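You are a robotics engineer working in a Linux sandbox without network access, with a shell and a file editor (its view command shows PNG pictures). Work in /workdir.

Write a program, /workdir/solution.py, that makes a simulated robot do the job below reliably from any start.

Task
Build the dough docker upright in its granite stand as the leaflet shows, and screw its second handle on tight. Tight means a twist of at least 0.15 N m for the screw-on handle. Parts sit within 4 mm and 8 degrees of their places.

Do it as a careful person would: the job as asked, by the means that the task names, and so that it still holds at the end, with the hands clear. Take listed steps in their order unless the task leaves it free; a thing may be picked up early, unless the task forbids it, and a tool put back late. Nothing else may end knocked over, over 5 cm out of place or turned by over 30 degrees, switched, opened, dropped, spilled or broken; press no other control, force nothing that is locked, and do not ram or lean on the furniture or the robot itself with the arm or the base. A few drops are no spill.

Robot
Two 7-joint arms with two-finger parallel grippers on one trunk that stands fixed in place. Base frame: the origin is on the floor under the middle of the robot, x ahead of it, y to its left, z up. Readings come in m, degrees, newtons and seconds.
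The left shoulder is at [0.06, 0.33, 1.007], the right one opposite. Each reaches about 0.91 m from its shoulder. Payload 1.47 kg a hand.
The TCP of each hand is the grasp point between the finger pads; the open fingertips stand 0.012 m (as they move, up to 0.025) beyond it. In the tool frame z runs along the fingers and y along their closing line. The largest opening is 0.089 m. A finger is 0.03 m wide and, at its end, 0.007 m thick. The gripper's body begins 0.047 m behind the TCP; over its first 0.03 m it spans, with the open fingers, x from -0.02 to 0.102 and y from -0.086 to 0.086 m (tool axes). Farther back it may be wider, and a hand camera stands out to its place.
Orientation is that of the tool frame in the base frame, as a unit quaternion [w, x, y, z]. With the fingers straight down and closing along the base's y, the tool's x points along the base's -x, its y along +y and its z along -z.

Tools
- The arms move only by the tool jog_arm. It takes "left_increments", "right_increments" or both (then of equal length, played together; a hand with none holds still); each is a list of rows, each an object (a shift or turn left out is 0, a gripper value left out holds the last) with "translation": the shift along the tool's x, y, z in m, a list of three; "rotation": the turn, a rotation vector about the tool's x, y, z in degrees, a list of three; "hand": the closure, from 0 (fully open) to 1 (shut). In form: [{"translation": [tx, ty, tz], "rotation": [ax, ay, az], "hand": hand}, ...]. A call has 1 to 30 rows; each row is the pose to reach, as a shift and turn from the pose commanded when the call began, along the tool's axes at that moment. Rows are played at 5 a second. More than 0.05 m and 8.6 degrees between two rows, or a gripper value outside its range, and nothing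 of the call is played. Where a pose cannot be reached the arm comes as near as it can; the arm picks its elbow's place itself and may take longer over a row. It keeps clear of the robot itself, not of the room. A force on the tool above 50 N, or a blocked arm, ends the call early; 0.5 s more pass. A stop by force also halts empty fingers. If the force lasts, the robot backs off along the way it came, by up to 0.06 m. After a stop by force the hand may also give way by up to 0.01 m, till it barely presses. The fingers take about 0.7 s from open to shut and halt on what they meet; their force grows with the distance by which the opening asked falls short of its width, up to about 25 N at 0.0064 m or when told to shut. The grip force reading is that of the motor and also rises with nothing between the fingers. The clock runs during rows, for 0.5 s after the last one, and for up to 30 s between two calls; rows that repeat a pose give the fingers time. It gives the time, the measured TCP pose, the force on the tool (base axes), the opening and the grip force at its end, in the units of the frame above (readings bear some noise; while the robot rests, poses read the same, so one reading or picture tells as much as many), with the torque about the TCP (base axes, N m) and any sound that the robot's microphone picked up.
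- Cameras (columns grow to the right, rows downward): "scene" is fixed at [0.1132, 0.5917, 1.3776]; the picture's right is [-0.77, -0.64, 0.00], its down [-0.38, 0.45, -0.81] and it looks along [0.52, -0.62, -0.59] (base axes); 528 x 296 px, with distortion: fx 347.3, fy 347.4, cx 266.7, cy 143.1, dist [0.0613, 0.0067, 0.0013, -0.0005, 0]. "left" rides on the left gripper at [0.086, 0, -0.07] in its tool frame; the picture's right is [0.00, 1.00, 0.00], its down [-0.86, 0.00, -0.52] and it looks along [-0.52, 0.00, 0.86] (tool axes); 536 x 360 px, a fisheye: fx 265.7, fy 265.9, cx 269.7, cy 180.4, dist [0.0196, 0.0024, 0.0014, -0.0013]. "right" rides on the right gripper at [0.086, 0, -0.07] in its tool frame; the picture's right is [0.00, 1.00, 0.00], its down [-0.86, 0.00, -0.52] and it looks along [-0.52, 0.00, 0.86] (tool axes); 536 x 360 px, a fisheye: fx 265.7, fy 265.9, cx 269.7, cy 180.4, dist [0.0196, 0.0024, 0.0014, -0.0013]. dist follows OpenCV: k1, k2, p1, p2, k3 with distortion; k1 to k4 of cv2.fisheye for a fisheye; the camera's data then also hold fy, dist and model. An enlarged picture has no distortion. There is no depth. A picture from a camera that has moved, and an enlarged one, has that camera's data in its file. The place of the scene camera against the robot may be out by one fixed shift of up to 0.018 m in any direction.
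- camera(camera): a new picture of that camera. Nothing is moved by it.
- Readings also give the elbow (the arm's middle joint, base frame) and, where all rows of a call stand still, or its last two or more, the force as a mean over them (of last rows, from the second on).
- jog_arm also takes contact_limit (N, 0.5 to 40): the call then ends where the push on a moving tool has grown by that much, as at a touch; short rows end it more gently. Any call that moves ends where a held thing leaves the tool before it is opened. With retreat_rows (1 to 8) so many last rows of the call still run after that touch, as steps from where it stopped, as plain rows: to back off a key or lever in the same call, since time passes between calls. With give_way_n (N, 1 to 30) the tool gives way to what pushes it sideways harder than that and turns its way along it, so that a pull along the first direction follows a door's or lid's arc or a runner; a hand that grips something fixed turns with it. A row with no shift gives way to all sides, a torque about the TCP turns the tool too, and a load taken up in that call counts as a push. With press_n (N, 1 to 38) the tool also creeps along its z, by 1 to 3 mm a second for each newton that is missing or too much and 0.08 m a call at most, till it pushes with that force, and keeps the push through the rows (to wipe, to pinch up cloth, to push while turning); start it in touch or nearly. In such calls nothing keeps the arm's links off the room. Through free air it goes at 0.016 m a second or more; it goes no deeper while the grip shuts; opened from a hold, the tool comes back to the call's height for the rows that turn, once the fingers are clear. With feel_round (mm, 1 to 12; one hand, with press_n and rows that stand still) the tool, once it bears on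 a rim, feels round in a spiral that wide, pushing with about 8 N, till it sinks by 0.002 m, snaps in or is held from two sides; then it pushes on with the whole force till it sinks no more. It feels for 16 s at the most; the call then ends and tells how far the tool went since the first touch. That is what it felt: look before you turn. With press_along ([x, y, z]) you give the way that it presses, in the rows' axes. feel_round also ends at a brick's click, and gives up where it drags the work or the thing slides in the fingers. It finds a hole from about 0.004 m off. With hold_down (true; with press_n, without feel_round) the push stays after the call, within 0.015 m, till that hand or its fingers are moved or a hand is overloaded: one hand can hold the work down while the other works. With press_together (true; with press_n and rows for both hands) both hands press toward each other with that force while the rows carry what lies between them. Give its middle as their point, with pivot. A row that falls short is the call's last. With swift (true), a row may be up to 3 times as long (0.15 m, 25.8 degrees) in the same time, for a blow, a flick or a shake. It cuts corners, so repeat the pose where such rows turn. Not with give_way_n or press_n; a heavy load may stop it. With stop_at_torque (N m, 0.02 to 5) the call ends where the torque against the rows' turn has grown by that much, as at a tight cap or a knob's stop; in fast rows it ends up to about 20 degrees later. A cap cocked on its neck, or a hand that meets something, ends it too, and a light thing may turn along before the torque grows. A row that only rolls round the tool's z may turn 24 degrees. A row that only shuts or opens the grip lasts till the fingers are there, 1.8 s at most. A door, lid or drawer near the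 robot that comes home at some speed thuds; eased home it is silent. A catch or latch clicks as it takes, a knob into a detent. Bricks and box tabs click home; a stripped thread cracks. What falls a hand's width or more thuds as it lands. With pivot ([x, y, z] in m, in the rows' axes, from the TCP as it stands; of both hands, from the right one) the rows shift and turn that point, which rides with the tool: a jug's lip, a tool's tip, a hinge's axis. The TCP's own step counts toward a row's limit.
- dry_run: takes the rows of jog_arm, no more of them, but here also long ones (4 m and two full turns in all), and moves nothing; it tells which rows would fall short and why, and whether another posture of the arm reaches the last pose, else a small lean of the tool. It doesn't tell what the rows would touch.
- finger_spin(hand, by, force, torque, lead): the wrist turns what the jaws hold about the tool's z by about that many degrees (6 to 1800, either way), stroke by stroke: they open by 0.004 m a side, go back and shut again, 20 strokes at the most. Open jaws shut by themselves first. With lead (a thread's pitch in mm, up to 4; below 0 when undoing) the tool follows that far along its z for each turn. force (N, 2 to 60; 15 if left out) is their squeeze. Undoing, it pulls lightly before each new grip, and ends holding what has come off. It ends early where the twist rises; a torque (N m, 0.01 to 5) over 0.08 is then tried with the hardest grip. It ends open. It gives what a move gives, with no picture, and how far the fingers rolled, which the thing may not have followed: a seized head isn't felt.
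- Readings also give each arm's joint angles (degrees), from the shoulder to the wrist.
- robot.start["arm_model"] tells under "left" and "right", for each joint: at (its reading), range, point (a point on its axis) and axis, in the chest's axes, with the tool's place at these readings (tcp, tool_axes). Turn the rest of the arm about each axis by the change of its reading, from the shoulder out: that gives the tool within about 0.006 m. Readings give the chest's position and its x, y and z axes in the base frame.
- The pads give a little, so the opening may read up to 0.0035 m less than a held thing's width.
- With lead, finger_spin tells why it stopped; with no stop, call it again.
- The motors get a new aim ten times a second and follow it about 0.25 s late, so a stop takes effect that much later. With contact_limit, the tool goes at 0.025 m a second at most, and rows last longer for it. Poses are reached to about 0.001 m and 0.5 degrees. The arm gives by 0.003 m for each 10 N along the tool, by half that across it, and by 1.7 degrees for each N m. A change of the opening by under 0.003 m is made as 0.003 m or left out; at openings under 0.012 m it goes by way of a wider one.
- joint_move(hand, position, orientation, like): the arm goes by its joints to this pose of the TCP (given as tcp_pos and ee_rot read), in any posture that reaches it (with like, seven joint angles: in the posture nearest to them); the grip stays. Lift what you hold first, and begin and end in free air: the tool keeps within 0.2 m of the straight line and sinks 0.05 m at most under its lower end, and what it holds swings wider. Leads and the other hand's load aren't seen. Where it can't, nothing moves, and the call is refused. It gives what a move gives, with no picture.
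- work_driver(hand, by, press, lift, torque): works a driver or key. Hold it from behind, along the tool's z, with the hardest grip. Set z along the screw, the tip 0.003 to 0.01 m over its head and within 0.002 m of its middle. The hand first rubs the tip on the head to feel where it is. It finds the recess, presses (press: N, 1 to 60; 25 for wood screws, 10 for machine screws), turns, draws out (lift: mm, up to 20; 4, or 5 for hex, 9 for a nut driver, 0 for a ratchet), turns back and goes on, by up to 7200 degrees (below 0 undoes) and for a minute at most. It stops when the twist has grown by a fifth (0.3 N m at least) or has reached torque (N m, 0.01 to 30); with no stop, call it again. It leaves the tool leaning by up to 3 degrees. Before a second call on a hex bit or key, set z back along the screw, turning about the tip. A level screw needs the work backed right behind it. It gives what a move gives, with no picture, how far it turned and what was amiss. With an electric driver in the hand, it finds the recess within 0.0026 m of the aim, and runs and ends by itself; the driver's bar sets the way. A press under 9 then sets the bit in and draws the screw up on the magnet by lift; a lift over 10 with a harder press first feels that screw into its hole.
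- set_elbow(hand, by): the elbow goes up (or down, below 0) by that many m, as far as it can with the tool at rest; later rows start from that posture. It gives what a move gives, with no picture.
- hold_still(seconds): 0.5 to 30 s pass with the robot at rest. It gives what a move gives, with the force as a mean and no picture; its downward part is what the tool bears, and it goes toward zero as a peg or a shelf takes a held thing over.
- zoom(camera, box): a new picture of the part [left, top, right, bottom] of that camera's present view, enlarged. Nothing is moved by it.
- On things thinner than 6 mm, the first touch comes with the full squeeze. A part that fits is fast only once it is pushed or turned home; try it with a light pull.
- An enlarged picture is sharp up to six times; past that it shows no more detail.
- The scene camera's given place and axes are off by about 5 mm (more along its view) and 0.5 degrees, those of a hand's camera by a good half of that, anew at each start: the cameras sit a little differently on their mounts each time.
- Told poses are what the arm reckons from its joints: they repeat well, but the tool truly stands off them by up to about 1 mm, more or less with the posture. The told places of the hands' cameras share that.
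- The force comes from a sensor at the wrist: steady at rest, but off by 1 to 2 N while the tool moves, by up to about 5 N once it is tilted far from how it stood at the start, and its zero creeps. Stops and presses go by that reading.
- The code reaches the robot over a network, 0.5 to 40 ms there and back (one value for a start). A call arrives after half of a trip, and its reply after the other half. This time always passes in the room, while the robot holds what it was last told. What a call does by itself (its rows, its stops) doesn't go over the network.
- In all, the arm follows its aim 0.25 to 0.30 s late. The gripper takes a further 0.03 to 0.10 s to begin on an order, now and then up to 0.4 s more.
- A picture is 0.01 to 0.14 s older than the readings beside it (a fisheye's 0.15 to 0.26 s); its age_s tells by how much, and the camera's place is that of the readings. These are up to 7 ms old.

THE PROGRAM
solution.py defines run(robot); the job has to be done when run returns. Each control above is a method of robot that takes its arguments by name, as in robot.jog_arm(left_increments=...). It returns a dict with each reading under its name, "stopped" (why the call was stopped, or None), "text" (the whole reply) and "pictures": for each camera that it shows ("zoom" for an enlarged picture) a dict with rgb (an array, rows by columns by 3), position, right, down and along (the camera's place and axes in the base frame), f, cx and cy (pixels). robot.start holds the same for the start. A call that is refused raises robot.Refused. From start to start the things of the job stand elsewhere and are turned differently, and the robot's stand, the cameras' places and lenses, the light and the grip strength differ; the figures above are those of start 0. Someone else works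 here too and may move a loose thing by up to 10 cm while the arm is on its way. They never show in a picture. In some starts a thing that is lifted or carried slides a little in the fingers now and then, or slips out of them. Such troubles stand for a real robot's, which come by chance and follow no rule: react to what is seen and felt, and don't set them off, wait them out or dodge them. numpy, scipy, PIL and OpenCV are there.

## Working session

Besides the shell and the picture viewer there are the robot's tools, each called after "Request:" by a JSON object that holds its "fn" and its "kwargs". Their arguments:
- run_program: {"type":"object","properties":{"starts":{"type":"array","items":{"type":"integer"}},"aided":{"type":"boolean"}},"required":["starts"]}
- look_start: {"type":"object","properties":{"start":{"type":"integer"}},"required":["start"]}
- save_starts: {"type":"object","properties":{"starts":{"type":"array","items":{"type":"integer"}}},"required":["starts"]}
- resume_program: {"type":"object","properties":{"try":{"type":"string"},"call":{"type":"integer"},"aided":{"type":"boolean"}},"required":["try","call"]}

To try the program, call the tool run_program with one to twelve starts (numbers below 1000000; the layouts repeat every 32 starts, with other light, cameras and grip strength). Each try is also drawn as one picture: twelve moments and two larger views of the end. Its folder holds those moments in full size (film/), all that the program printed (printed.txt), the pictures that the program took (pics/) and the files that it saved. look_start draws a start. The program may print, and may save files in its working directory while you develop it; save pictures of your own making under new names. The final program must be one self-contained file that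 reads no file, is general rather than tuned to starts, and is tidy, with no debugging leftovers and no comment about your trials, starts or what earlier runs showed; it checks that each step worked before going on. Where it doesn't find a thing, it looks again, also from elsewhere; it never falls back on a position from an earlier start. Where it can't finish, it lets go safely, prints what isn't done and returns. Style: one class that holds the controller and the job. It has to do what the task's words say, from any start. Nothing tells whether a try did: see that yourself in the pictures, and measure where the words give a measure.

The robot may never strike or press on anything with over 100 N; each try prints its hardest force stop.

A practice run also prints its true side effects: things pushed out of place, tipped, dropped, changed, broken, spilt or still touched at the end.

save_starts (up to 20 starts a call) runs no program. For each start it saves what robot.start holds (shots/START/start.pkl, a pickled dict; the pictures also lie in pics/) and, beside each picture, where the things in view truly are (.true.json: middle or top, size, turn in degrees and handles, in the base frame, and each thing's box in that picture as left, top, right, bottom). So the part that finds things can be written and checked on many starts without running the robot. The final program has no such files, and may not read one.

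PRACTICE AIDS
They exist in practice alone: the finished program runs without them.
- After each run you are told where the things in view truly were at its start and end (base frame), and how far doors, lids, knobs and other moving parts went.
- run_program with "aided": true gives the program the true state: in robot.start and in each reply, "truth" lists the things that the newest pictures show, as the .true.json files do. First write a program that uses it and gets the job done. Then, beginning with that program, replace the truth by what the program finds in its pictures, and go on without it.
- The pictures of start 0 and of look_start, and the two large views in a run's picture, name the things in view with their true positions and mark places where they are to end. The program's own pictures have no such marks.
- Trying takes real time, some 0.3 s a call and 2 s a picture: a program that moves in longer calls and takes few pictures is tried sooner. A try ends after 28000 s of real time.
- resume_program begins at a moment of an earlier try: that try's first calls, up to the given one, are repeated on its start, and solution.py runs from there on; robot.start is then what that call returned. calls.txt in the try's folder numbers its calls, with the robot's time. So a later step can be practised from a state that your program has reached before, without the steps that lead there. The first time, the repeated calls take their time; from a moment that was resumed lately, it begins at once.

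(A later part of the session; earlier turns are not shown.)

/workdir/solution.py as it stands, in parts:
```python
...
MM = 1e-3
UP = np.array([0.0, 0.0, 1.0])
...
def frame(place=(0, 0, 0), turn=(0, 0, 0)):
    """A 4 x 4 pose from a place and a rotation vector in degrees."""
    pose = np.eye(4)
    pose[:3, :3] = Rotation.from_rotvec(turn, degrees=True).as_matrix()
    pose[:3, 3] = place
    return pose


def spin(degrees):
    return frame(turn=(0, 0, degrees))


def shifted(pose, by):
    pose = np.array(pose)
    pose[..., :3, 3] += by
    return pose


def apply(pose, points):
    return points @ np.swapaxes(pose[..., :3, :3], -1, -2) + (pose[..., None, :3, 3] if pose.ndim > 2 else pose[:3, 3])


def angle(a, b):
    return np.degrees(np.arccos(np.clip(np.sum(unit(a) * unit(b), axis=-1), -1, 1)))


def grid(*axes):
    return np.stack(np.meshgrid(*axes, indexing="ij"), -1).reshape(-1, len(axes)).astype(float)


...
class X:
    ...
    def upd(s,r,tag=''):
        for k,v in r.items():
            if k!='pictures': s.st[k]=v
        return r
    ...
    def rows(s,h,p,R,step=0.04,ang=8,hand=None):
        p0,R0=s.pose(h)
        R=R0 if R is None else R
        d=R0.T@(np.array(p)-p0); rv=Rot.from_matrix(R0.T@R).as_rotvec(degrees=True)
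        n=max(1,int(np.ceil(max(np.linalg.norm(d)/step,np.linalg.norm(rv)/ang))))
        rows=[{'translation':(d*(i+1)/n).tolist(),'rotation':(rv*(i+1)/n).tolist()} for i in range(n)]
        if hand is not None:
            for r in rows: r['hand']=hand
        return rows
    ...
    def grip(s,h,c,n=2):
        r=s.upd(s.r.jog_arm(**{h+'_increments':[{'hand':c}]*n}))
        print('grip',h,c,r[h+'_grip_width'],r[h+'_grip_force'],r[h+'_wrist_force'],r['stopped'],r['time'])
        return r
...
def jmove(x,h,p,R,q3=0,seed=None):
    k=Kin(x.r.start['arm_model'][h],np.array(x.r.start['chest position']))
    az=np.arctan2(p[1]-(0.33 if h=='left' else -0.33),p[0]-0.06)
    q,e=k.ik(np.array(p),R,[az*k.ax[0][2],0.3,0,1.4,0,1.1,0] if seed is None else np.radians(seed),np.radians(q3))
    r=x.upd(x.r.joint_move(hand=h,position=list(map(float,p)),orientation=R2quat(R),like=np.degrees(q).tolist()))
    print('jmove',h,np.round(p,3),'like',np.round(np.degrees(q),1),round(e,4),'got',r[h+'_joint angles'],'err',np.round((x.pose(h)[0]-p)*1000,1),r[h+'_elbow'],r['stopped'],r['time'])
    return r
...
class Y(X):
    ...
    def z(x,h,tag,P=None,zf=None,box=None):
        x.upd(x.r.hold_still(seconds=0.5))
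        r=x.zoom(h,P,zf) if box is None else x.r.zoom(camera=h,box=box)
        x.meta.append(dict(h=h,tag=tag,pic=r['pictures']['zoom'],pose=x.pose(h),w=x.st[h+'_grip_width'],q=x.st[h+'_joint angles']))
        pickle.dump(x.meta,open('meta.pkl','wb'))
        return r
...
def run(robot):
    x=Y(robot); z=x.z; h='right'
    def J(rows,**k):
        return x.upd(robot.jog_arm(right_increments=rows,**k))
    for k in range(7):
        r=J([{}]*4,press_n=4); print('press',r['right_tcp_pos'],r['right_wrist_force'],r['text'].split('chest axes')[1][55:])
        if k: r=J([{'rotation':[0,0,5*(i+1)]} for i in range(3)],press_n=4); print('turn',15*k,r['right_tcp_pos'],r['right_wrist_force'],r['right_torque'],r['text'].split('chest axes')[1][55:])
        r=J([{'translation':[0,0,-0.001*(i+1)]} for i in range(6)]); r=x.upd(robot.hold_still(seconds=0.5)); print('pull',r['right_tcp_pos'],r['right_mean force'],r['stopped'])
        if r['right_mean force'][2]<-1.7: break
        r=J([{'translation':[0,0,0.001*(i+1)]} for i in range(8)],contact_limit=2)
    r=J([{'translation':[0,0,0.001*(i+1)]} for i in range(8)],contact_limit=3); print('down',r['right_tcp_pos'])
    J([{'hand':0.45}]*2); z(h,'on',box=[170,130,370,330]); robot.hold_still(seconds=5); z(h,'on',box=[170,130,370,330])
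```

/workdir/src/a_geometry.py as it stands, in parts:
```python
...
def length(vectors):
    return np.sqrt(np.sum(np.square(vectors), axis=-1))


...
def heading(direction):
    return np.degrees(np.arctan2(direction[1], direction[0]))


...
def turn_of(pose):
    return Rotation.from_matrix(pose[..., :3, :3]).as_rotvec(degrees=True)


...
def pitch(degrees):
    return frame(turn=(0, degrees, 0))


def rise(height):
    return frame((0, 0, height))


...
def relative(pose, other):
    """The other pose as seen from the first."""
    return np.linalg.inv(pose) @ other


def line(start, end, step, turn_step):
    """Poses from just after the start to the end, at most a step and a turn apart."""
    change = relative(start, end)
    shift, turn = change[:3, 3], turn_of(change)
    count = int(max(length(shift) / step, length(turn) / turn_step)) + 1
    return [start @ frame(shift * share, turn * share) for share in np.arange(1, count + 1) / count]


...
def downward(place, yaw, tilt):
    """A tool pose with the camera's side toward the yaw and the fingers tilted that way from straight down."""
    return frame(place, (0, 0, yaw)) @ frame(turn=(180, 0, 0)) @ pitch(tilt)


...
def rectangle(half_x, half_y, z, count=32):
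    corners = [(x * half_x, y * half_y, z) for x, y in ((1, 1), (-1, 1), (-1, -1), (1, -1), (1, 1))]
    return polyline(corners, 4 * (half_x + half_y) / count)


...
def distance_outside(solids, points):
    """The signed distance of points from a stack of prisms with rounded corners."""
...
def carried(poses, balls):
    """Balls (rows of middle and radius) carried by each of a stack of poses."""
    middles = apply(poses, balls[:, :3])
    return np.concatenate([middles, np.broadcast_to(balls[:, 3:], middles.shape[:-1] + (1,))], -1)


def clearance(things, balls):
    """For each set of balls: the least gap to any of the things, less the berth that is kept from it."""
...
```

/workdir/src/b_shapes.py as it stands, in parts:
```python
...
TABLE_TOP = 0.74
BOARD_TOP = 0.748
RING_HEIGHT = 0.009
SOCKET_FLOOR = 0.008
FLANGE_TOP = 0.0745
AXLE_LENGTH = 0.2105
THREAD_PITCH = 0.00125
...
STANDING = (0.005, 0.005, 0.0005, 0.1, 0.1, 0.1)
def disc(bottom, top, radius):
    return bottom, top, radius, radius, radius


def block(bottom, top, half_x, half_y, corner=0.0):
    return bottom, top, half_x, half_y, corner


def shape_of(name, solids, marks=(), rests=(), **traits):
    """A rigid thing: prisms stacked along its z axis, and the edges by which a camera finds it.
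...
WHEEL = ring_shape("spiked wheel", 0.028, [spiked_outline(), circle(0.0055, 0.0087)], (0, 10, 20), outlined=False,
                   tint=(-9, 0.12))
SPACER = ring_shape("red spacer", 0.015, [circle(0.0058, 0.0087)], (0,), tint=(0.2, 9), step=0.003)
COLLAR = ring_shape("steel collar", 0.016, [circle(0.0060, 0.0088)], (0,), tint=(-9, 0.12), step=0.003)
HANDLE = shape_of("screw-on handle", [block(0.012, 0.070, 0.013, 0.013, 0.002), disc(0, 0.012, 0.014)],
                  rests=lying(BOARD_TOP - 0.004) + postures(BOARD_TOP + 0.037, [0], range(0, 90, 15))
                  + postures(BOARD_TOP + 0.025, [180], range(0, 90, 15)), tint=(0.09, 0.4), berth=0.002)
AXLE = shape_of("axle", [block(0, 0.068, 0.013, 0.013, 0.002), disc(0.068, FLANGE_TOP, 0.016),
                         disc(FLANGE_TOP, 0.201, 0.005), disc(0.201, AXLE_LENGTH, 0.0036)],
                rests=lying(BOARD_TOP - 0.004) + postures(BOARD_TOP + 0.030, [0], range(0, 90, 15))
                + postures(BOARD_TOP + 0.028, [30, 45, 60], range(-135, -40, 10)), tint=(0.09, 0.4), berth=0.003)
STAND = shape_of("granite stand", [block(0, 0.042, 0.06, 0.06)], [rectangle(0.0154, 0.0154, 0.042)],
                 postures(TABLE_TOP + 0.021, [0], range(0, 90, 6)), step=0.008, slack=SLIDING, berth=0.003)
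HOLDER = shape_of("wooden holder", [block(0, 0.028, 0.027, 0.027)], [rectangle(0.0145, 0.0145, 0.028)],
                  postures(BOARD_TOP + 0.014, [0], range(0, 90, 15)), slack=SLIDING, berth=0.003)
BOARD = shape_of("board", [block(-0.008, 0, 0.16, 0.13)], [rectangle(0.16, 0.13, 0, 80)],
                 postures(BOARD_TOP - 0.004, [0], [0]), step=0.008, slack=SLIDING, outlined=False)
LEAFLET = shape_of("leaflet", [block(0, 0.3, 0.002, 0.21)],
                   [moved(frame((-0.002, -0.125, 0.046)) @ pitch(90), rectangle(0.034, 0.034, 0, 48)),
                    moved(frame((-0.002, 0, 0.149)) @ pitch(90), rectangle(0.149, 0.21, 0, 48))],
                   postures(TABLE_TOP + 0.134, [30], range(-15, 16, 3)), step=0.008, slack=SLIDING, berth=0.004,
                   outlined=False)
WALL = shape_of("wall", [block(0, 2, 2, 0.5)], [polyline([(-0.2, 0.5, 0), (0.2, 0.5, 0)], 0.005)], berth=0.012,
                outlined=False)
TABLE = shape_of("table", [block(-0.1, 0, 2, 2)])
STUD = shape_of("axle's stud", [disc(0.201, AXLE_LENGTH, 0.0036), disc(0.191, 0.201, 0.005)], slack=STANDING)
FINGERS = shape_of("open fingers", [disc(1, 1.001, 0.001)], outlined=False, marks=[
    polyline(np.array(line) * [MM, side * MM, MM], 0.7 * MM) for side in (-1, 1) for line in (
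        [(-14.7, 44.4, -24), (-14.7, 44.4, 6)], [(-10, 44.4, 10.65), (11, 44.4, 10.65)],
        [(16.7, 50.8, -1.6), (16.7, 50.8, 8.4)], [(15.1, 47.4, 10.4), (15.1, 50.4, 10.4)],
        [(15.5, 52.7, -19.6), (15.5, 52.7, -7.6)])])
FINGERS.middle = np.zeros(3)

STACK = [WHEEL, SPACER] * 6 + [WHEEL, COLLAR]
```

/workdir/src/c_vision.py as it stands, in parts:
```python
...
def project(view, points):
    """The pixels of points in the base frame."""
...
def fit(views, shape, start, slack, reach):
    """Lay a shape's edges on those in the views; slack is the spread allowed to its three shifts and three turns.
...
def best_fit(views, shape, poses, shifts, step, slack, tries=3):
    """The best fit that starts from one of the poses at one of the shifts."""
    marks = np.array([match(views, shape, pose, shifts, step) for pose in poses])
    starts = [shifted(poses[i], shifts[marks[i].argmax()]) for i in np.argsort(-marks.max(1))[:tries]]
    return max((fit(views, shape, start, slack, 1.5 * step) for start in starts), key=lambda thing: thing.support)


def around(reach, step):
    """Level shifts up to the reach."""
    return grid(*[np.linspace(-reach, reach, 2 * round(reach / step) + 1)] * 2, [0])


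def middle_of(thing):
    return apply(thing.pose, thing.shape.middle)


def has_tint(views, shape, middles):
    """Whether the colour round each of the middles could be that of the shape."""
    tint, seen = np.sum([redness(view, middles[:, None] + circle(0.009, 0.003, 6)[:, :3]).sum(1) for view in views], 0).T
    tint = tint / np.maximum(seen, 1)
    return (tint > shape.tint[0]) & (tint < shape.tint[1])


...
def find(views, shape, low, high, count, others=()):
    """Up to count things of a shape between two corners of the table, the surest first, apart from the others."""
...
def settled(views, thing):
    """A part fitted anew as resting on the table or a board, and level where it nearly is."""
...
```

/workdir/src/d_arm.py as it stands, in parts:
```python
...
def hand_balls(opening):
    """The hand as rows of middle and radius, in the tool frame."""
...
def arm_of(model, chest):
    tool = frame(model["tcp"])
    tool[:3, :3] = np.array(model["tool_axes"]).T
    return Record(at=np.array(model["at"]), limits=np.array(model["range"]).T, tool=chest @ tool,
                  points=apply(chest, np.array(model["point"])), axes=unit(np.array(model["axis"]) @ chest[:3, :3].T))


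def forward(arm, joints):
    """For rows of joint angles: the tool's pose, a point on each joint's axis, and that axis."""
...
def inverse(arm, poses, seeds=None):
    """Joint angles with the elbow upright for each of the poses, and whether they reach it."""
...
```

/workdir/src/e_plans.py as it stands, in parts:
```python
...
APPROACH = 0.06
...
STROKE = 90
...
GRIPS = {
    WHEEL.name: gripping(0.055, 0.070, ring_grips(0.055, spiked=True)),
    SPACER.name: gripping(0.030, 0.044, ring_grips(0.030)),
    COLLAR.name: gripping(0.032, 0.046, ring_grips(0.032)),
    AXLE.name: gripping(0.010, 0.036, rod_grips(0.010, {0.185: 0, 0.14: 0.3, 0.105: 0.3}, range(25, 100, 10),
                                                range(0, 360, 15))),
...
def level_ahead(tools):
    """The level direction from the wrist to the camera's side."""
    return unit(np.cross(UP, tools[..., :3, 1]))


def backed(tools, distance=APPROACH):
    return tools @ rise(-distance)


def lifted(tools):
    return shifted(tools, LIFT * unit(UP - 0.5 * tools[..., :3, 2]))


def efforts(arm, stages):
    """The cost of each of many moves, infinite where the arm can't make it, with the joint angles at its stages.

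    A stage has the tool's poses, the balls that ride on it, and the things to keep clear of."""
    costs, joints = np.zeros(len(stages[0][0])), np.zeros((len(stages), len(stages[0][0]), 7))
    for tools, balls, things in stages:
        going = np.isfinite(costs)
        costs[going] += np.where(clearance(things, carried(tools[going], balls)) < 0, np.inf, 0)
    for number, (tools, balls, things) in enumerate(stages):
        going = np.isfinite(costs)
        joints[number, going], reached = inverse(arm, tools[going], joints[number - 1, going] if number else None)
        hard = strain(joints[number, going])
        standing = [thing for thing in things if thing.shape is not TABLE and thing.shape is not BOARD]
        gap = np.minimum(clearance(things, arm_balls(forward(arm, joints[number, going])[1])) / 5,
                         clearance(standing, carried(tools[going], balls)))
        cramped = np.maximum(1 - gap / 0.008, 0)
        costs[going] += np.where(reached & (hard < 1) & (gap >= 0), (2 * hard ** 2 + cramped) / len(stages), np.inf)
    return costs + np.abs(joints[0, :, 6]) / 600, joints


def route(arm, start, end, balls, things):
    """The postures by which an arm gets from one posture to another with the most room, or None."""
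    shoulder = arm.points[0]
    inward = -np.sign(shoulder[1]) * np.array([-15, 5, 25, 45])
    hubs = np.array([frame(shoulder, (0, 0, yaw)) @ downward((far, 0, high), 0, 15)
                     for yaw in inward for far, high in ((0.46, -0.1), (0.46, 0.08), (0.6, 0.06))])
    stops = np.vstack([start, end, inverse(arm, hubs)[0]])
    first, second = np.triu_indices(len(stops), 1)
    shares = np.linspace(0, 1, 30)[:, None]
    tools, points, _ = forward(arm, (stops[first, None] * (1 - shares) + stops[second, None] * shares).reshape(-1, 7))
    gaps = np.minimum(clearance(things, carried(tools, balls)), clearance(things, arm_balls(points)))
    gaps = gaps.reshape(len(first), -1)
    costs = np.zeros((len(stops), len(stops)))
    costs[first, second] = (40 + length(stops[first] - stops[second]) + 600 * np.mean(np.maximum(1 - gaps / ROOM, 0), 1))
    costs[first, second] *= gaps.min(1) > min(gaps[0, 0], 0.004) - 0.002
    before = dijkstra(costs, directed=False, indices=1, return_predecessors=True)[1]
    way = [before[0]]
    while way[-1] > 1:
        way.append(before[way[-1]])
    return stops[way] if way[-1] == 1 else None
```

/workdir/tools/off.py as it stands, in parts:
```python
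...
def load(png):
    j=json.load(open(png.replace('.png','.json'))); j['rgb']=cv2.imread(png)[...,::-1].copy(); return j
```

```bash
cd /workdir && sed -i 's/gaps.min(1) > min(gaps\[0, 0\], 0.004) - 0.002/gaps.min(1) > min(gaps[0, 0], gaps[0, -1], 0.004) - 0.002/' src/e_plans.py && cat > src/f_job.py <<'EOF'
# ------------------------------------------------------------------------------------------------ the job
SIDES = {"left": 1, "right": -1}
ORDER = [AXLE, *STACK, HANDLE]
ATTEMPTS = 12
TIGHT = 0.33


class DockerBuilder:
    """The robot's controller and the job. One hand works at a time while the other waits out of the way.

    A step that goes wrong raises RuntimeError; the part's move is then begun anew from what the cameras show."""

    def __init__(self, robot):
        self.robot, self.state = robot, dict(robot.start)
        chest = frame(robot.start["chest position"])
        chest[:3, :3] = np.array(robot.start["chest axes"]).T
        self.arms = {hand: arm_of(robot.start["arm_model"][hand], chest) for hand in SIDES}
        self.mounts = {hand: np.eye(4) for hand in SIDES}
        self.hand = "right"
        self.aim = self.tool()
        self.room, self.stand, self.loose = [Record(shape=TABLE, pose=rise(TABLE_TOP))], None, []
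        self.built, self.held, self.tight = [], None, False
        self.setbacks, self.chance = 0, np.random.default_rng(0)

    # ---- the robot's controls
    def call(self, control, **arguments):
        try:
            reply = getattr(self.robot, control)(**arguments)
        except self.robot.Refused as refusal:
            raise RuntimeError(f"{control} was refused: {refusal}") from refusal
        self.state.update(reply)
        return reply

    def reading(self, name):
        return np.array(self.state[f"{self.hand}_{name}"])

    def tool(self):
        pose = frame(self.reading("tcp_pos"))
        pose[:3, :3] = Rotation.from_quat(np.roll(self.reading("ee_rot"), -1)).as_matrix()
        return pose

    def rest(self):
        """Waits till the arm is still, and returns the upward force on the tool."""
        self.call("hold_still", seconds=0.5)
        return self.reading("mean force")[2]

    def arrived(self, stop, aim):
        """Notes where a move has left the commanded pose, and checks that the held part is still there."""
        self.aim = self.tool() if stop else aim
        if self.held and self.reading("grip_width") < GRIPS[self.held.shape.name].width - 0.007:
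            self.held, self.loose = None, []
            raise RuntimeError("it left the fingers")

    def jog(self, *poses, step=0.03, turn=7.5, **options):
        """Goes through the poses in straight lines, and returns why it was stopped, if it was."""
        path = [row for a, b in zip((self.aim, *poses), poses) for row in line(a, b, step, turn)]
        for first in range(0, len(path), 30):
            rows = [relative(self.aim, pose) for pose in path[first:first + 30]]
            rows = [{"translation": row[:3, 3].tolist(), "rotation": turn_of(row).tolist()} for row in rows]
            stop = self.call("jog_arm", **{f"{self.hand}_increments": rows}, **options)["stopped"]
            self.arrived(stop or "press_n" in options, path[first + len(rows) - 1])
            if stop:
                return stop
        return None

    def go(self, *poses):
        """A straight move through free air."""
        if self.jog(*poses) or length(self.reading("tcp_pos") - poses[-1][:3, 3]) > 0.006:
            self.aim = self.tool()
            raise RuntimeError("the arm was held up")

    def feel(self, pose, force):
        """Goes toward a pose till something pushes back, and returns how far short it ended."""
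        self.jog(pose, step=0.004, contact_limit=force)
        return length(self.reading("tcp_pos") - pose[:3, 3])

    def fingers(self, opening):
        self.call("jog_arm", **{f"{self.hand}_increments": [{"hand": 1 - opening / FULL_OPENING}]})

    def travel(self, pose, joints=None):
        """Goes to a pose by the joints, round the things that are known."""
        arm = self.arms[self.hand]
        joints = inverse(arm, pose[None])[0][0] if joints is None else joints
        way = route(arm, self.reading("joint angles"), joints, self.riding(), self.things())
        if way is None:
            raise RuntimeError("no free way for the arm")
        for posture, aim in zip(way, [*forward(arm, way)[0][:-1], pose]):
            orientation = np.roll(Rotation.from_matrix(aim[:3, :3]).as_quat(), 1)
            stop = self.call("joint_move", hand=self.hand, position=aim[:3, 3].tolist(),
                             orientation=orientation.tolist(), like=posture.tolist())["stopped"]
            self.arrived(stop, aim)
            if stop:
                raise RuntimeError("the arm was held up")

    def park(self):
        pose = downward((0.46, 0.37 * SIDES[self.hand], 1.12), 0, 15)
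        if length(self.reading("tcp_pos") - pose[:3, 3]) > 0.01:
            self.travel(pose)

    def use(self, hand):
        """Parks the working hand and takes up the given one."""
        if hand != self.hand:
            self.park()
            self.hand = hand
            self.aim = self.tool()

    # ---- what is where
    def things(self):
        if not self.stand:
            return self.room
        built = [Record(shape=part.shape, pose=self.stand.pose @ part.pose) for part in self.built]
        return [*self.room, self.stand, *built, *self.loose]

    def riding(self):
        """The hand and what it holds, as balls in the tool frame."""
        balls = hand_balls(self.reading("grip_width"))
        return np.vstack([balls, carried(self.held.pose, self.held.shape.balls)]) if self.held else balls

    def view(self, picture):
        return view_of(picture, self.mounts[self.hand], carried(self.tool(), hand_balls(self.reading("grip_width"))))

    def look(self, *things):
        """An enlarged picture of the things from the working hand, as a list of one view."""
        self.rest()
        lens = view_of(self.robot.start["pictures"][self.hand], np.eye(4), [])
        lens.pose = self.tool() @ CAMERA @ self.mounts[self.hand]
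        pixels = project(lens, np.vstack([apply(thing.pose, thing.shape.balls[:, :3]) for thing in things]))
        size = np.array(lens.clear.shape[::-1])
        low, high = np.clip([pixels.min(0) - 25, pixels.max(0) + 25], 0, size)
        half = np.clip((high - low).max(), 100, size.min()) / 2
        centre = np.clip((low + high) / 2, half, size - half)
        box = np.r_[centre - half, centre + half].astype(int).tolist()
        return [self.view(self.call("zoom", camera=self.hand, box=box)["pictures"]["zoom"])]

    def calibrate(self):
        """Finds how the working hand's camera sits on its mount, from where it sees the open fingers."""
        self.fingers(FULL_OPENING)
        self.rest()
        views = [view_of(self.call("zoom", camera=self.hand, box=[left, 215, left + 80, 320])["pictures"]["zoom"],
                         np.eye(4), []) for left in (120, 340)]
        for view in views:
            view.pose = CAMERA
        seen = best_fit(views, FINGERS, [np.eye(4)], grid(*[np.arange(-10, 11) * MM] * 3), MM, [0.003] * 3 + [0.3] * 3)
        if seen.support < FINGERS.enough:
            raise RuntimeError(f"the {self.hand} camera doesn't show the fingers")
        self.mounts[self.hand] = relative(seen.pose @ CAMERA, CAMERA)

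    def overview(self):
        """Views of the working hand's half of the table, from other places after each setback."""
        side, views = SIDES[self.hand], []
        for x, y, yaw, tilt in ((0.52, 0.36, 0, 15), (0.68, 0.31, 0, 35), (0.6, 0.1, -25, 25)):
            wander = self.chance.uniform(-0.03, 0.03, 3) * [1, 1, 0] * (self.setbacks > 0)
            self.travel(downward(wander + (x, y * side, 1.05), yaw * side, tilt))
            self.rest()
            views.append(self.view(self.call("camera", camera=self.hand)["pictures"][self.hand]))
        return views

    def survey(self):
        """Finds the furnishings, the stand and the parts that are still loose."""
        views = []
        for hand in sorted(SIDES, key=lambda hand: hand != self.hand):
            self.use(hand)
            self.fingers(FULL_OPENING)
            views += self.overview()
        self.room, self.stand, self.loose = scene_in(views, ORDER[len(self.built):], self.setbacks // 3)

    # ---- planning
    def goals(self, shape):
        """Where a part may go next: its place on the docker, else a free spot from which to take it anew."""
        spins = np.array([spin(turn) for turn in range(0, 360, {AXLE.name: 90, WHEEL.name: 30}.get(shape.name, 15))])
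        tip = SOCKET_FLOOR + AXLE_LENGTH
        if shape is AXLE:
            ends, over = [SOCKET_FLOOR], STAND_HEIGHT
        elif shape is HANDLE:
            ends, over = [tip], tip
        else:
            ends, over = [max(tip - depth, self.next_height() + 0.003) for depth in (0.06, 0.045, 0.035, 0.025)], tip
        poses = np.concatenate([self.stand.pose @ rise(end) @ spins for end in ends])
        falls = poses[:, 2, 3] - poses[:, 2, 3].min()
        yield Record(final=True, poses=poses, costs=20 * falls, over=self.stand.pose[2, 3] + over + 0.012)
        spots, costs = free_spots(self.things(), self.stand)
        for stance in stances(shape):
            poses = np.array([frame(spot, (0, 0, turn)) @ stance for spot in spots for turn in range(0, 360, 30)])
            yield Record(final=False, poses=poses, costs=np.repeat(costs, 12), over=BOARD_TOP + 0.05)

    def dither(self, costs):
        """Costs with some chance added after setbacks, so that the same move isn't tried over and over."""
        return costs + self.chance.uniform(0, 0.4 * self.setbacks, len(costs))

    def plan_pick(self, part):
        """The hand and grip that bring a part nearest to its place."""
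        grips, things = GRIPS[part.shape.name], self.things()
        tools, picks = part.pose @ grips.poses, []
        for hand, arm in self.arms.items():
            costs, joints = efforts(arm, picking(part, tools, things))
            costs = self.dither(costs + grips.costs) + 0.3 * (hand != self.hand)
            picks += [(costs[i], hand, i, joints[0, i]) for i in np.flatnonzero(np.isfinite(costs))]
        for goal in self.goals(part.shape):
            best, tried = Record(cost=np.inf), set()
            for cost, hand, i, joints in sorted(picks, key=lambda pick: pick[0]):
                if cost < best.cost and (hand, grips.families[i]) not in tried:
                    tried.add((hand, grips.families[i]))
                    cost += plan_placing(self.arms[hand], part.shape, grips.poses[i], goal, things).cost
                    if cost < best.cost:
                        best = Record(cost=cost, hand=hand, grip=grips.poses[i], joints=joints)
            if np.isfinite(best.cost):
                return best
        raise RuntimeError("no hand can take it where it lies")

    # ---- fetching a part
    def see(self, part, poses, reach):
        """Looks for a part near where it should be."""
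        views = self.look(part)
        step = max(0.0015, reach / 8)
        seen = settled(views, best_fit(views, part.shape, poses, around(reach, step), step, part.shape.slack))
        if seen.support < part.shape.enough or not has_tint(views, part.shape, middle_of(seen)[None])[0]:
            raise RuntimeError("it isn't where it was seen")
        return seen

    def scout(self, part):
        """Brings a camera near a part, and returns the part as seen from there."""
        balls = carried(part.pose, part.shape.balls)[:, :3]
        away = 0.085 + 0.5 * length(np.ptp(balls, axis=0))
        stands = grid(range(0, 360, 30), (0, 15, 50, 65), (away, away + 0.05))
        tools = np.array([downward(balls.mean(0), yaw, tilt) @ frame((0.25 * far, 0, -far)) for yaw, tilt, far in stands])
        options = []
        for hand, arm in self.arms.items():
            costs, joints = efforts(arm, [(tools, hand_balls(FULL_OPENING), [*self.things(), part])])
            costs = self.dither(costs + 10 * stands[:, 2] + np.abs(stands[:, 1] - 15) / 100)
            costs += 4 * length(balls.mean(0) - arm.points[0])
            options.append((costs.min(), hand, tools[costs.argmin()], joints[0, costs.argmin()]))
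        cost, hand, pose, joints = min(options, key=lambda option: option[0])
        if not np.isfinite(cost):
            raise RuntimeError("no camera gets near it")
        self.use(hand)
        self.fingers(FULL_OPENING)
        self.travel(pose, joints)
        place = middle_of(part) * [1, 1, 0]
        rests = [shifted(rest, place) for rest in part.shape.rests if part.shape in STACK]
        return self.see(part, [part.pose, *rests], 0.016)

    def fetch(self, shape):
        if not any(part.shape is shape for part in self.loose):
            self.survey()
        parts = [part for part in self.loose if part.shape is shape]
        if not parts:
            raise RuntimeError("it is nowhere to be seen")
        chosen = parts[self.setbacks // 2 % len(parts)]
        self.loose = [part for part in self.loose if part is not chosen]
        part = self.scout(chosen)
        plan, grips = self.plan_pick(part), GRIPS[shape.name]
        self.use(plan.hand)
        self.fingers(FULL_OPENING)
        self.travel(backed(part.pose @ plan.grip), plan.joints)
        part = self.see(part, [part.pose], 0.008)
        grasp = part.pose @ plan.grip
        self.fingers(grips.opening)
        self.go(backed(grasp, APPROACH / 2))
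        if self.feel(grasp, 5) > 0.003:
            raise RuntimeError("the fingers met something on the way to it")
        self.fingers(0)
        if abs(self.reading("grip_width") - grips.width) > 0.004:
            raise RuntimeError("the fingers didn't close on it")
        self.held = Record(shape=shape, pose=relative(self.tool(), part.pose), tries=0)
        self.held.pose[1, 3] -= middle_of(self.held)[1]
        self.go(lifted(self.aim))

    # ---- delivering it
    def next_height(self):
        return SOCKET_FLOOR + FLANGE_TOP + RING_HEIGHT * (len(self.built) - 1)

    def sight(self, final):
        """Measures how the part sits in the fingers and, before the docker, where its place is."""
        part = Record(shape=self.held.shape, pose=self.tool() @ self.held.pose)
        mark = Record(shape=STUD, pose=self.stand.pose @ rise(SOCKET_FLOOR)) if self.built else self.stand
        views = self.look(part, mark) if final else self.look(part)
        self.held.pose = relative(self.tool(), in_fingers(views, part, self.tool()).pose)
        if final:
            seen = best_fit(views, mark.shape, [mark.pose], around(0.01, MM), MM, mark.shape.slack)
            if seen.support < mark.shape.enough:
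                self.stand.lost = True
                raise RuntimeError(f"the {mark.shape.name} isn't where it was seen")
            self.stand.pose = seen.pose @ rise(-SOCKET_FLOOR * bool(self.built))

    def plan_delivery(self):
        for goal in self.goals(self.held.shape):
            if goal.final and self.held.tries > 3:
                continue
            plan = plan_placing(self.arms[self.hand], self.held.shape, np.linalg.inv(self.held.pose), goal, self.things())
            if np.isfinite(plan.cost):
                return plan
        raise RuntimeError("there is nowhere to put it")

    def deliver(self):
        """Brings the held part to its place, or else puts it down to be taken anew."""
        shape = self.held.shape
        self.held.tries += 1
        plan = self.plan_delivery()
        self.travel(plan.lookout, plan.joints)
        self.sight(plan.final)
        place = plan.place.copy()
        if plan.final:
            place[:2, 3] = self.stand.pose[:2, 3]
        down = place @ np.linalg.inv(self.held.pose)
        self.go(shifted(down, UP * plan.descent))
        if not plan.final:
            self.feel(shifted(down, -0.003 * UP), 2.5)
            self.release()
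            self.loose.insert(0, Record(shape=shape, pose=place))
        elif shape is AXLE:
            self.seat_axle(down)
        elif shape is HANDLE:
            self.start_handle(down)
        else:
            self.thread_ring(down)

    def release(self):
        opening, self.held = GRIPS[self.held.shape.name].opening, None
        self.fingers(opening)
        self.go(backed(self.aim))

    def confirm(self, shape, pose):
        """Checks that a part sits on the docker at a pose in the stand's frame, and counts it as built."""
        part = Record(shape=shape, pose=self.stand.pose @ pose)
        views = self.look(part)
        seen = best_fit(views, shape, [part.pose], around(0.003, MM), MM, shape.slack)
        self.built.append(Record(shape=shape, pose=pose))

    def seat_axle(self, down):
        if self.feel(shifted(down, -0.004 * UP), 5) > 0.008:
            raise RuntimeError("it didn't go into the socket")
        self.release()
        self.confirm(AXLE, rise(SOCKET_FLOOR))

    def thread_ring(self, down):
        shape = self.held.shape
        if self.feel(down, 4) > 0.004:
            raise RuntimeError("it didn't go onto the axle")
        self.release()
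        self.confirm(shape, rise(self.next_height()))

    def twisted(self, pose, degrees):
        """A pose screwed clockwise about the docker's axis."""
        axis = self.stand.pose[:3, 3]
        return frame(axis - UP * THREAD_PITCH * degrees / 360, (0, 0, -degrees)) @ shifted(pose, -axis)

    def stroke(self, degrees, pace=7.5, **options):
        """Turns the hand about the docker's axis, and returns how far it got."""
        start, count = self.aim, int(np.ceil(abs(degrees) / pace))
        self.jog(*[self.twisted(start, degrees * (i + 1) / count) for i in range(count)], turn=8.5, **options)
        return -turn_of(self.tool() @ np.linalg.inv(start))[2]

    def start_handle(self, down):
        """Sets the handle on the stud and turns it till the thread has taken; only then is it let go."""
        weight = self.rest()
        self.feel(shifted(down, -0.006 * UP), 3)
        self.stroke(STROKE, press_n=5, press_along=(-UP @ self.aim[:3, :3]).tolist())
        seated = self.tool()
        self.go(shifted(seated, 0.004 * UP))
        if self.rest() > weight - 0.9:
            raise RuntimeError("the thread didn't take")
        self.go(shifted(seated, 0.001 * UP))
        self.built.append(Record(shape=HANDLE, pose=relative(self.stand.pose, self.tool() @ self.held.pose)))
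        self.held = None

    def tighten(self):
        """Screws the handle down stroke by stroke: fast while it runs free, slowly once it bears."""
        turned, bearing = 0.0, False
        for _ in range(45):
            self.fingers(0.052)
            self.go(*[self.twisted(self.aim, -back) for back in range(10, STROKE + 1, 10)])
            self.aim = shifted(self.aim, 0)
            self.rest()
            idle = self.reading("torque")[2]
            self.fingers(0)
            left = STROKE
            for _ in range(8):
                twist = self.reading("torque")[2] - idle
                got = self.stroke(left, 2 if bearing else 7.5, stop_at_torque=max(0.03, TIGHT + 0.03 - twist) if bearing else 0.12)
                turned, left = turned + got, left - got
                self.rest()
                twist = self.reading("torque")[2] - idle
                bearing = twist > 0.1
                if twist > TIGHT:
                    self.tight = True
                    self.fingers(0.052)
                    self.go(backed(self.aim))
                    return
                if left < 2:
                    break
        raise RuntimeError("the handle doesn't get tight")

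    # ---- the whole
    def recover(self):
        """Gets the hand free after a setback."""
        if not self.held:
            self.fingers(min(self.reading("grip_width") + 0.016, FULL_OPENING))
        self.jog(lifted(self.aim) if self.held else backed(self.aim))

    def add_next(self):
        count, self.setbacks = len(self.built), 0
        for _ in range(ATTEMPTS):
            try:
                if not self.held:
                    self.fetch(ORDER[count])
                self.deliver()
            except RuntimeError as setback:
                print(f"{ORDER[count].name}: {setback}")
                self.setbacks += 1
                self.recover()
            if len(self.built) > count:
                return
        raise RuntimeError(f"the {ORDER[count].name} can't be put in place")

    def build(self):
        for self.hand in SIDES:
            self.aim = self.tool()
            self.go(shifted(self.aim, UP * (1.1 - self.aim[2, 3])))
        for self.hand in SIDES:
            self.aim = self.tool()
            self.park()
            self.calibrate()
        try:
            while len(self.built) < len(ORDER):
                self.add_next()
            self.tighten()
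        except RuntimeError as failure:
            print(f"Not done: {failure}")
        self.park()


def run(robot):
    DockerBuilder(robot).build()
EOF
python - <<'EOF'
s=open('/workdir/src/b_shapes.py').read()
s=s.replace("SOCKET_FLOOR = 0.008\n","STAND_HEIGHT = 0.042\nSOCKET_FLOOR = 0.008\n").replace("[block(0, 0.042, 0.06, 0.06)], [rectangle(0.0154, 0.0154, 0.042)]","[block(0, STAND_HEIGHT, 0.06, 0.06)], [rectangle(0.0154, 0.0154, STAND_HEIGHT)]")
open('/workdir/src/b_shapes.py','w').write(s)
s=open('/workdir/src/c_vision.py').read()
s+='''def in_fingers(views, part, tool):
    """A held part fitted anew, as it may have slid or swung between the pads."""
    poses = [tool @ pitch(swing) @ relative(tool, part.pose) for swing in (0, -8, 8, -16, 16)]
    shifts = grid(np.arange(-6, 7) * MM, [0], np.arange(-6, 7) * MM) @ tool[:3, :3].T
    unmoved = fit(views, part.shape, part.pose, (0.002, 0.002, 0.001, 2, 2, 4), 0.002)
    slid = best_fit(views, part.shape, poses, shifts, MM, (0.002, 0.002, 0.002, 4, 4, 4))
    return slid if slid.support > unmoved.support + 0.08 else unmoved


def scene_in(views, wanted, spare):
    """The furnishings, the stand and the wanted parts; of each kind, spare less sure finds are taken too."""
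    def one(shape, low, high):
        found = find(views, shape, low, high, 1)
        if not found:
            raise RuntimeError(f"the {shape.name} isn't to be seen")
        return found[0]

    stand = one(STAND, (0.4, -0.35), (0.9, 0.35))
    y = stand.pose[1, 3]
    boards = [one(BOARD, (0.4, y + low), (0.85, y + high)) for low, high in ((-0.5, -0.12), (0.12, 0.5))]
    near, right = boards[0].pose[:2, 3] - (0.16, 0.13)
    wall = best_fit(views, WALL, [frame((near + 0.2, right - 0.5, TABLE_TOP))],
                    grid([0], np.arange(-0.26, -0.07, 0.003), [0]), 0.003, STANDING)
    low, high = (near - 0.04, wall.pose[1, 3] + 0.505), (near + 0.55, boards[1].pose[1, 3] + 0.3)
    standing = [wall, one(LEAFLET, (near + 0.3, y - 0.3), (near + 0.65, y + 0.3)),
                *find(views, HOLDER, (near, right), (near + 0.32, right + 0.26), 1)]
    parts = []
    for shape in (AXLE, HANDLE, WHEEL, SPACER, COLLAR):
        count = sum(other is shape for other in wanted)
        parts += find(views, shape, low, high, count + spare, [*standing, stand, *parts]) if count else []
    return [Record(shape=TABLE, pose=rise(TABLE_TOP)), *boards, *standing], stand, parts


'''
open('/workdir/src/c_vision.py','w').write(s)
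s=open('/workdir/src/e_plans.py').read()
s=s.replace('''def route(''','''def picking(part, tools, things):
    """The stages of taking a part with the tool at each of the poses."""
    grips = GRIPS[part.shape.name]
    wide, shut, with_part = hand_balls(grips.opening), hand_balls(grips.width), [*things, part]
    return [(backed(tools), hand_balls(FULL_OPENING), with_part), (backed(tools, APPROACH / 3), wide, with_part),
            (tools, wide, with_part), (tools, shut, things), (lifted(tools), shut, things)]


def plan_placing(arm, shape, grip, goal, things):
    """The best of a goal's poses for a part held with a grip, which is the tool's pose in the part's frame."""
    grips, down = GRIPS[shape.name], goal.poses @ grip
    if goal.final and shape is HANDLE and angle(grip[:3, 2], -UP) > 42:
        return Record(cost=np.inf)
    wide, shut = hand_balls(grips.opening), hand_balls(grips.width)
    laden = np.vstack([shut, carried(np.linalg.inv(grip), shape.balls)])
    descents = goal.over - goal.poses[:, 2, 3]
    above = shifted(down, UP * descents[:, None])
    lookouts = shifted(above, -0.045 * level_ahead(above)) if goal.final else above
    stages = [(lookouts, laden, things), (above, laden, things), ((above + down) / 2, shut, things),
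              (down, shut, things), (down, wide, things), (backed(down), wide, things)]
    if goal.final and shape is HANDLE:
        stages += [(goal.poses @ spin(-turn) @ grip, wide, things) for turn in (STROKE / 2, STROKE)]
    costs, joints = efforts(arm, stages)
    i = np.argmin(costs + goal.costs)
    return Record(cost=costs[i] + goal.costs[i], final=goal.final, place=goal.poses[i], lookout=lookouts[i],
                  joints=joints[0, i], descent=descents[i])


def stances(shape):
    """The ways to put a part down over a spot, the handiest first."""
    return [np.eye(4), rise(0.014) @ pitch(90) @ frame(-shape.middle)] if shape is HANDLE else [np.eye(4)]


def free_spots(things, stand, count=14):
    """Level spots with room round them, and a cost for each that is low where both arms reach well."""
    boards = [thing for thing in things if thing.shape is BOARD]
    (x, right), (_, left) = boards[0].pose[:2, 3], boards[1].pose[:2, 3]
    spots = grid(x + np.arange(-0.12, 0.13, 0.04), np.arange(right - 0.08, left + 0.09, 0.04), [BOARD_TOP - 0.004])
    rims = np.array([distance_outside([block(-1, 1, 0.16, 0.13)], apply(np.linalg.inv(board.pose), spots))
                     for board in boards]).min(0)
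    spots[:, 2] = np.where(rims < 0, BOARD_TOP, TABLE_TOP)
    room = clearance([thing for thing in things if thing.shape is not BOARD and thing.shape is not TABLE],
                     np.c_[spots, np.zeros(len(spots))][:, None])
    costs = 4 * length(spots[:, :2] - (0.56, stand.pose[1, 3] / 2)) + 20 * np.maximum(0.09 - room, 0)
    costs[(np.abs(rims) < 0.036) | (room < 0.04)] = np.inf
    best = np.argsort(costs)[:count]
    return spots[best], costs[best]


def route(''')
open('/workdir/src/e_plans.py','w').write(s)
EOF
cat > src/z_dev.py <<'EOF'


# ================================================================ development hooks
import pickle, time, os, builtins, traceback
_log = open("log.txt", "w")
def log(*a): builtins.print(*a, file=_log, flush=True)
def print(*a): builtins.print(*a); log("PRINT", *a)
np.set_printoptions(suppress=True, linewidth=250, precision=4)
_B = DockerBuilder; _ME = []; _N = [0]; _LOOKS = []
_call = _B.call
def _logged_call(self, control, **k):
    _ME[:] = [self]; _N[0] += 1
    try: r = _call(self, control, **k)
    except RuntimeError as e: log(_N[0], control, "REFUSED", e); raise
    h = self.hand; s = self.state
    opts = {a: (np.round(b, 2).tolist() if not isinstance(b, str) else b) for a, b in k.items() if "incre" not in a and a not in ("position", "orientation", "hand", "seconds", "camera")}
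    rows = k.get(h + "_increments")
    if rows: opts["n"] = len(rows); opts.update({"hand": round(rows[0]["hand"], 2)} if "hand" in rows[0] else {})
    if control in ("zoom", "camera"): log(_N[0], control, h, opts)
    else: log(_N[0], control, h[0], opts, "t", s["time"], s[h + "_tcp_pos"], "q", np.round(s[h + "_joint angles"]).astype(int).tolist(), "w", s[h + "_grip_width"], "F", s.get(h + "_mean force") if control == "hold_still" else s[h + "_wrist_force"], "Tz", s[h + "_torque"][2], ("STOP " + r["stopped"]) if r["stopped"] else "", *[l for l in r["text"].split("\n") if "sound" in l or "heard" in l or "felt" in l or "short" in l])
    return r
_B.call = _logged_call
_view_of = view_of
def view_of(picture, mount, hiding):
    v = _view_of(picture, mount, hiding); v.number = _N[0]; v.hiding = hiding; v.mount = mount
    return v
def _truth(name, c):
    tr = _ME[0].state.get("truth") or []
    tr = [t for t in (tr["things"] if isinstance(tr, dict) else tr) if name.split()[-1] in t["name"]]
    if not tr: return ""
    t = min(tr, key=lambda t: length(c - t["centre"]))
    return f"ERR {np.round((c - t['centre']) * 1000, 1)} T{t['tilt']} Y{t['yaw']}"
def _tell(tag, t):
    so = np.array(t.shape.solids); c = apply(t.pose, np.array([0, 0, (so[:, 0].min() + so[:, 1].max()) / 2]))
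    log("   ", tag, t.shape.name, c, "sup %.2f tilt %.1f hd %.1f" % (t.support, angle(t.pose[:3, 2], UP), heading(t.pose[:3, 0])), _truth(t.shape.name, c))
_DEPTH = [0]
def _wrap_fit(name):
    inner = globals()[name]
    def outer(views, *a, **k):
        _DEPTH[0] += 1; t0 = time.process_time()
        try: r = inner(views, *a, **k)
        finally: _DEPTH[0] -= 1
        if not _DEPTH[0]:
            found = [*r[0][1:], r[1], *r[2]] if name == "scene_in" else [r]
            for t in found: _tell(name, t)
            if time.process_time() - t0 > 3: log("    cpu", name, round(time.process_time() - t0, 1))
            _LOOKS.append(dict(kind=name, views=[dict(number=v.number, mount=v.mount, hiding=v.hiding, pose=v.pose) for v in views], tool=_ME[0].tool(), found=[(t.shape.name, t.pose, t.support) for t in found], args=[(x.shape.name, x.pose) if isinstance(x, Record) and hasattr(x, "pose") else x.name if isinstance(x, Record) else None if name == "scene_in" else x for x in a[:2]], truth=_ME[0].state.get("truth")))
            pickle.dump(_LOOKS, open("looks.pkl", "wb"))
        return r
    globals()[name] = outer
for _name in ("best_fit", "settled", "in_fingers", "scene_in"): _wrap_fit(_name)
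def _wrap_method(name, show):
    inner = getattr(_B, name)
    def outer(self, *a, **k):
        t0 = time.process_time(); r = inner(self, *a, **k)
        log("  >", name, show(self, r, *a), "cpu %.1f" % (time.process_time() - t0)); return r
    setattr(_B, name, outer)
_wrap_method("plan_pick", lambda s, r, p: f"{p.shape.name} {r.hand} cost {r.cost:.2f} tilt {angle(r.grip[:3, 2], -UP):.0f} at {r.grip[:3, 3]}")
_wrap_method("plan_delivery", lambda s, r: f"final {r.final} cost {r.cost:.2f} place {r.place[:3, 3]} q {r.joints.round()}")
_wrap_method("calibrate", lambda s, r: f"{s.mounts[s.hand][:3, 3] * 1000} {turn_of(s.mounts[s.hand])}")
_wrap_method("add_next", lambda s, r: f"======== built {len(s.built)} setbacks {s.setbacks}")
_run = run
def run(robot):
    try: _run(robot)
    except Exception: builtins.print(traceback.format_exc()[-1500:]); log(traceback.format_exc())
EOF
cat > tools/build.py <<'EOF'
import glob,sys
fs=sorted(glob.glob('/workdir/src/[a-y]_*.py'))+(['/workdir/src/z_dev.py'] if 'dev' in sys.argv else [])+[a for a in sys.argv[1:] if a.endswith('.py')]
s=''.join(open(f).read() for f in fs)
compile(s,'solution.py','exec'); open('/workdir/solution.py','w').write(s); print(len(s.splitlines()),'lines')
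EOF
cp solution.py old/exp_solution.py; python tools/build.py dev && python - <<'EOF'
import sys; sys.path.insert(0,'tools')
from off import *
p=load('runs/006_start3/pics/007_right.png')
print(CAMERA.round(4))
import pickle
m=pickle.load(open('runs/007_start13/meta.pkl','rb'))
acc=[]
for e in m:
    T=np.eye(4); T[:3,3],T[:3,:3]=e['pose']; acc.append(np.linalg.inv(T)@view_of(e['pic'],np.eye(4),[]).pose)
print(np.mean(acc,0).round(5))
for h in ('right','left'):
    vs=[view_of(e['pic'],np.eye(4),[]) for e in m if e['h']==h and e['tag'] in('fingerL','fingerR')]
    for v in vs: v.pose=CAMERA
    t0=time.time(); seen=best_fit(vs, FINGERS, [np.eye(4)], grid(*[np.arange(-10, 11) * MM] * 3), MM, [0.003] * 3 + [0.3] * 3)
    M=relative(seen.pose @ CAMERA, CAMERA); print(seen.support,M[:3,3]*1000,turn_of(M),time.time()-t0)
print(pickle.load(open('runs/007_start13/cal.pkl','rb')))
EOF
```

```text
1229 lines
[[ 0.     -0.8555 -0.5179  0.086 ]
 [ 1.      0.      0.      0.    ]
 [ 0.     -0.5179  0.8555 -0.07  ]
 [ 0.      0.      0.      1.    ]]
[[-0.00057 -0.856   -0.51697  0.08632]
 [ 1.      -0.00038 -0.00048 -0.00026]
 [ 0.00022 -0.51697  0.856   -0.06992]
 [ 0.       0.       0.       1.     ]]
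0.8808888201040739 [ 2.81734714 -1.48159102  4.49258234] [ 0.07518391  0.01788025 -0.43164802] 0.5816824436187744
0.9381824708947669 [-0.11086228  1.25556057 -7.08353207] [ 0.19385385  0.15497994 -0.19159001] 0.38853001594543457
{'right': array([ 0.00339997, -0.00173262,  0.00451905, -0.12806949, -0.11369385, -0.49958659]), 'left': array([ 0.00512783,  0.00267411, -0.00022663,  0.27659675, -0.666697  , -0.37475924])}
```

```bash
cd /workdir && wc -l src/* && python - <<'EOF'
s=open('src/f_job.py').read()
a=s.index("        for view in views:\n            view.pose = CAMERA"); b=s.index("    def overview")
s=s[:a]+'''        seen = best_fit(views, FINGERS, [self.tool()], grid(*[np.arange(-10, 11) * MM] * 3), MM, FINGERS.slack)
        if seen.support < FINGERS.enough:
            raise RuntimeError(f"the {self.hand} camera doesn't show the fingers")
        self.mounts[self.hand] = relative(relative(self.tool(), views[0].pose), relative(seen.pose, views[0].pose))

'''+s[b:]
open('src/f_job.py','w').write(s)
s=open('src/b_shapes.py').read()
s=s.replace('FINGERS = shape_of("open fingers", [disc(1, 1.001, 0.001)], outlined=False, marks=[','FINGERS = shape_of("open fingers", [disc(-0.001, 0.001, 0.001)], outlined=False, slack=[0.003] * 3 + [0.3] * 3, marks=[').replace("FINGERS.middle = np.zeros(3)\n","")
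open('src/b_shapes.py','w').write(s)
EOF
python tools/build.py dev
```

```text
  143 src/a_geometry.py
  104 src/b_shapes.py
  258 src/c_vision.py
   80 src/d_arm.py
  146 src/e_plans.py
  433 src/f_job.py
   65 src/z_dev.py
 1229 total
1226 lines
```

Request:
{"fn": "run_program", "kwargs": {"starts": [13], "aided": true}}

```text
start 13: the program ran to its end; ended at 498 s after 243 calls; force stops 0; side effects: none; picture: runs/016_start13/film.png
truly, at the start (base frame, m): granite stand middle [0.641, -0.038, 0.761], turned 93.0 degrees; docker axle middle [0.799, -0.307, 0.845], turned 119.0 degrees; spiked wheel middle [0.424, 0.19, 0.751], turned -90.0 degrees; red spacer middle [0.643, -0.35, 0.752], turned 75.0 degrees; spiked wheel middle [0.428, 0.333, 0.752], turned 1.0 degrees; red spacer middle [0.422, -0.179, 0.744], turned 127.0 degrees; spiked wheel middle [0.439, 0.416, 0.752], turned 1.0 degrees; red spacer middle [0.558, -0.204, 0.751], turned -168.0 degrees; spiked wheel middle [0.544, 0.2, 0.752], turned -52.0 degrees; red spacer middle [0.615, -0.198, 0.75], turned 66.0 degrees; spiked wheel middle [0.561, 0.358, 0.752], turned 179.0 degrees; red spacer middle [0.476, -0.246, 0.752], turned 18.0 degrees; spiked wheel middle [0.622, 0.443, 0.752], turned 83.0 degrees; red spacer middle [0.622, -0.301, 0.752], turned 177.0 degrees; spiked wheel middle [0.715, 0.372, 0.752], turned 34.0 degrees; steel collar middle [0.453, -0.418, 0.752], turned -98.0 degrees
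truly, at the end (base frame, m): granite stand middle [0.641, -0.038, 0.761], turned 93.0 degrees; docker axle middle [0.799, -0.307, 0.845], turned 119.0 degrees; spiked wheel middle [0.424, 0.19, 0.751], turned -90.0 degrees; red spacer middle [0.643, -0.35, 0.752], turned 75.0 degrees; spiked wheel middle [0.428, 0.333, 0.752], turned 1.0 degrees; red spacer middle [0.422, -0.179, 0.744], turned 127.0 degrees; spiked wheel middle [0.439, 0.416, 0.752], turned 1.0 degrees; red spacer middle [0.558, -0.204, 0.751], turned -168.0 degrees; spiked wheel middle [0.544, 0.2, 0.752], turned -52.0 degrees; red spacer middle [0.615, -0.198, 0.75], turned 66.0 degrees; spiked wheel middle [0.561, 0.358, 0.752], turned 179.0 degrees; red spacer middle [0.476, -0.246, 0.752], turned 18.0 degrees; spiked wheel middle [0.622, 0.443, 0.752], turned 83.0 degrees; red spacer middle [0.622, -0.301, 0.752], turned 177.0 degrees; spiked wheel middle [0.715, 0.372, 0.752], turned 34.0 degrees; steel collar middle [0.453, -0.418, 0.752], turned -98.0 degrees
axle: it isn't where it was seen
axle: it isn't where it was seen
axle: it isn't where it was seen
axle: it isn't where it was seen
axle: it isn't where it was seen
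axle: it isn't where it was seen
axle: it isn't where it was seen
axle: it isn't where it was seen
axle: it isn't where it was seen
axle: it isn't where it was seen
axle: it isn't where it was seen
axle: it isn't where it was seen
Not done: the axle can't be put in place
```

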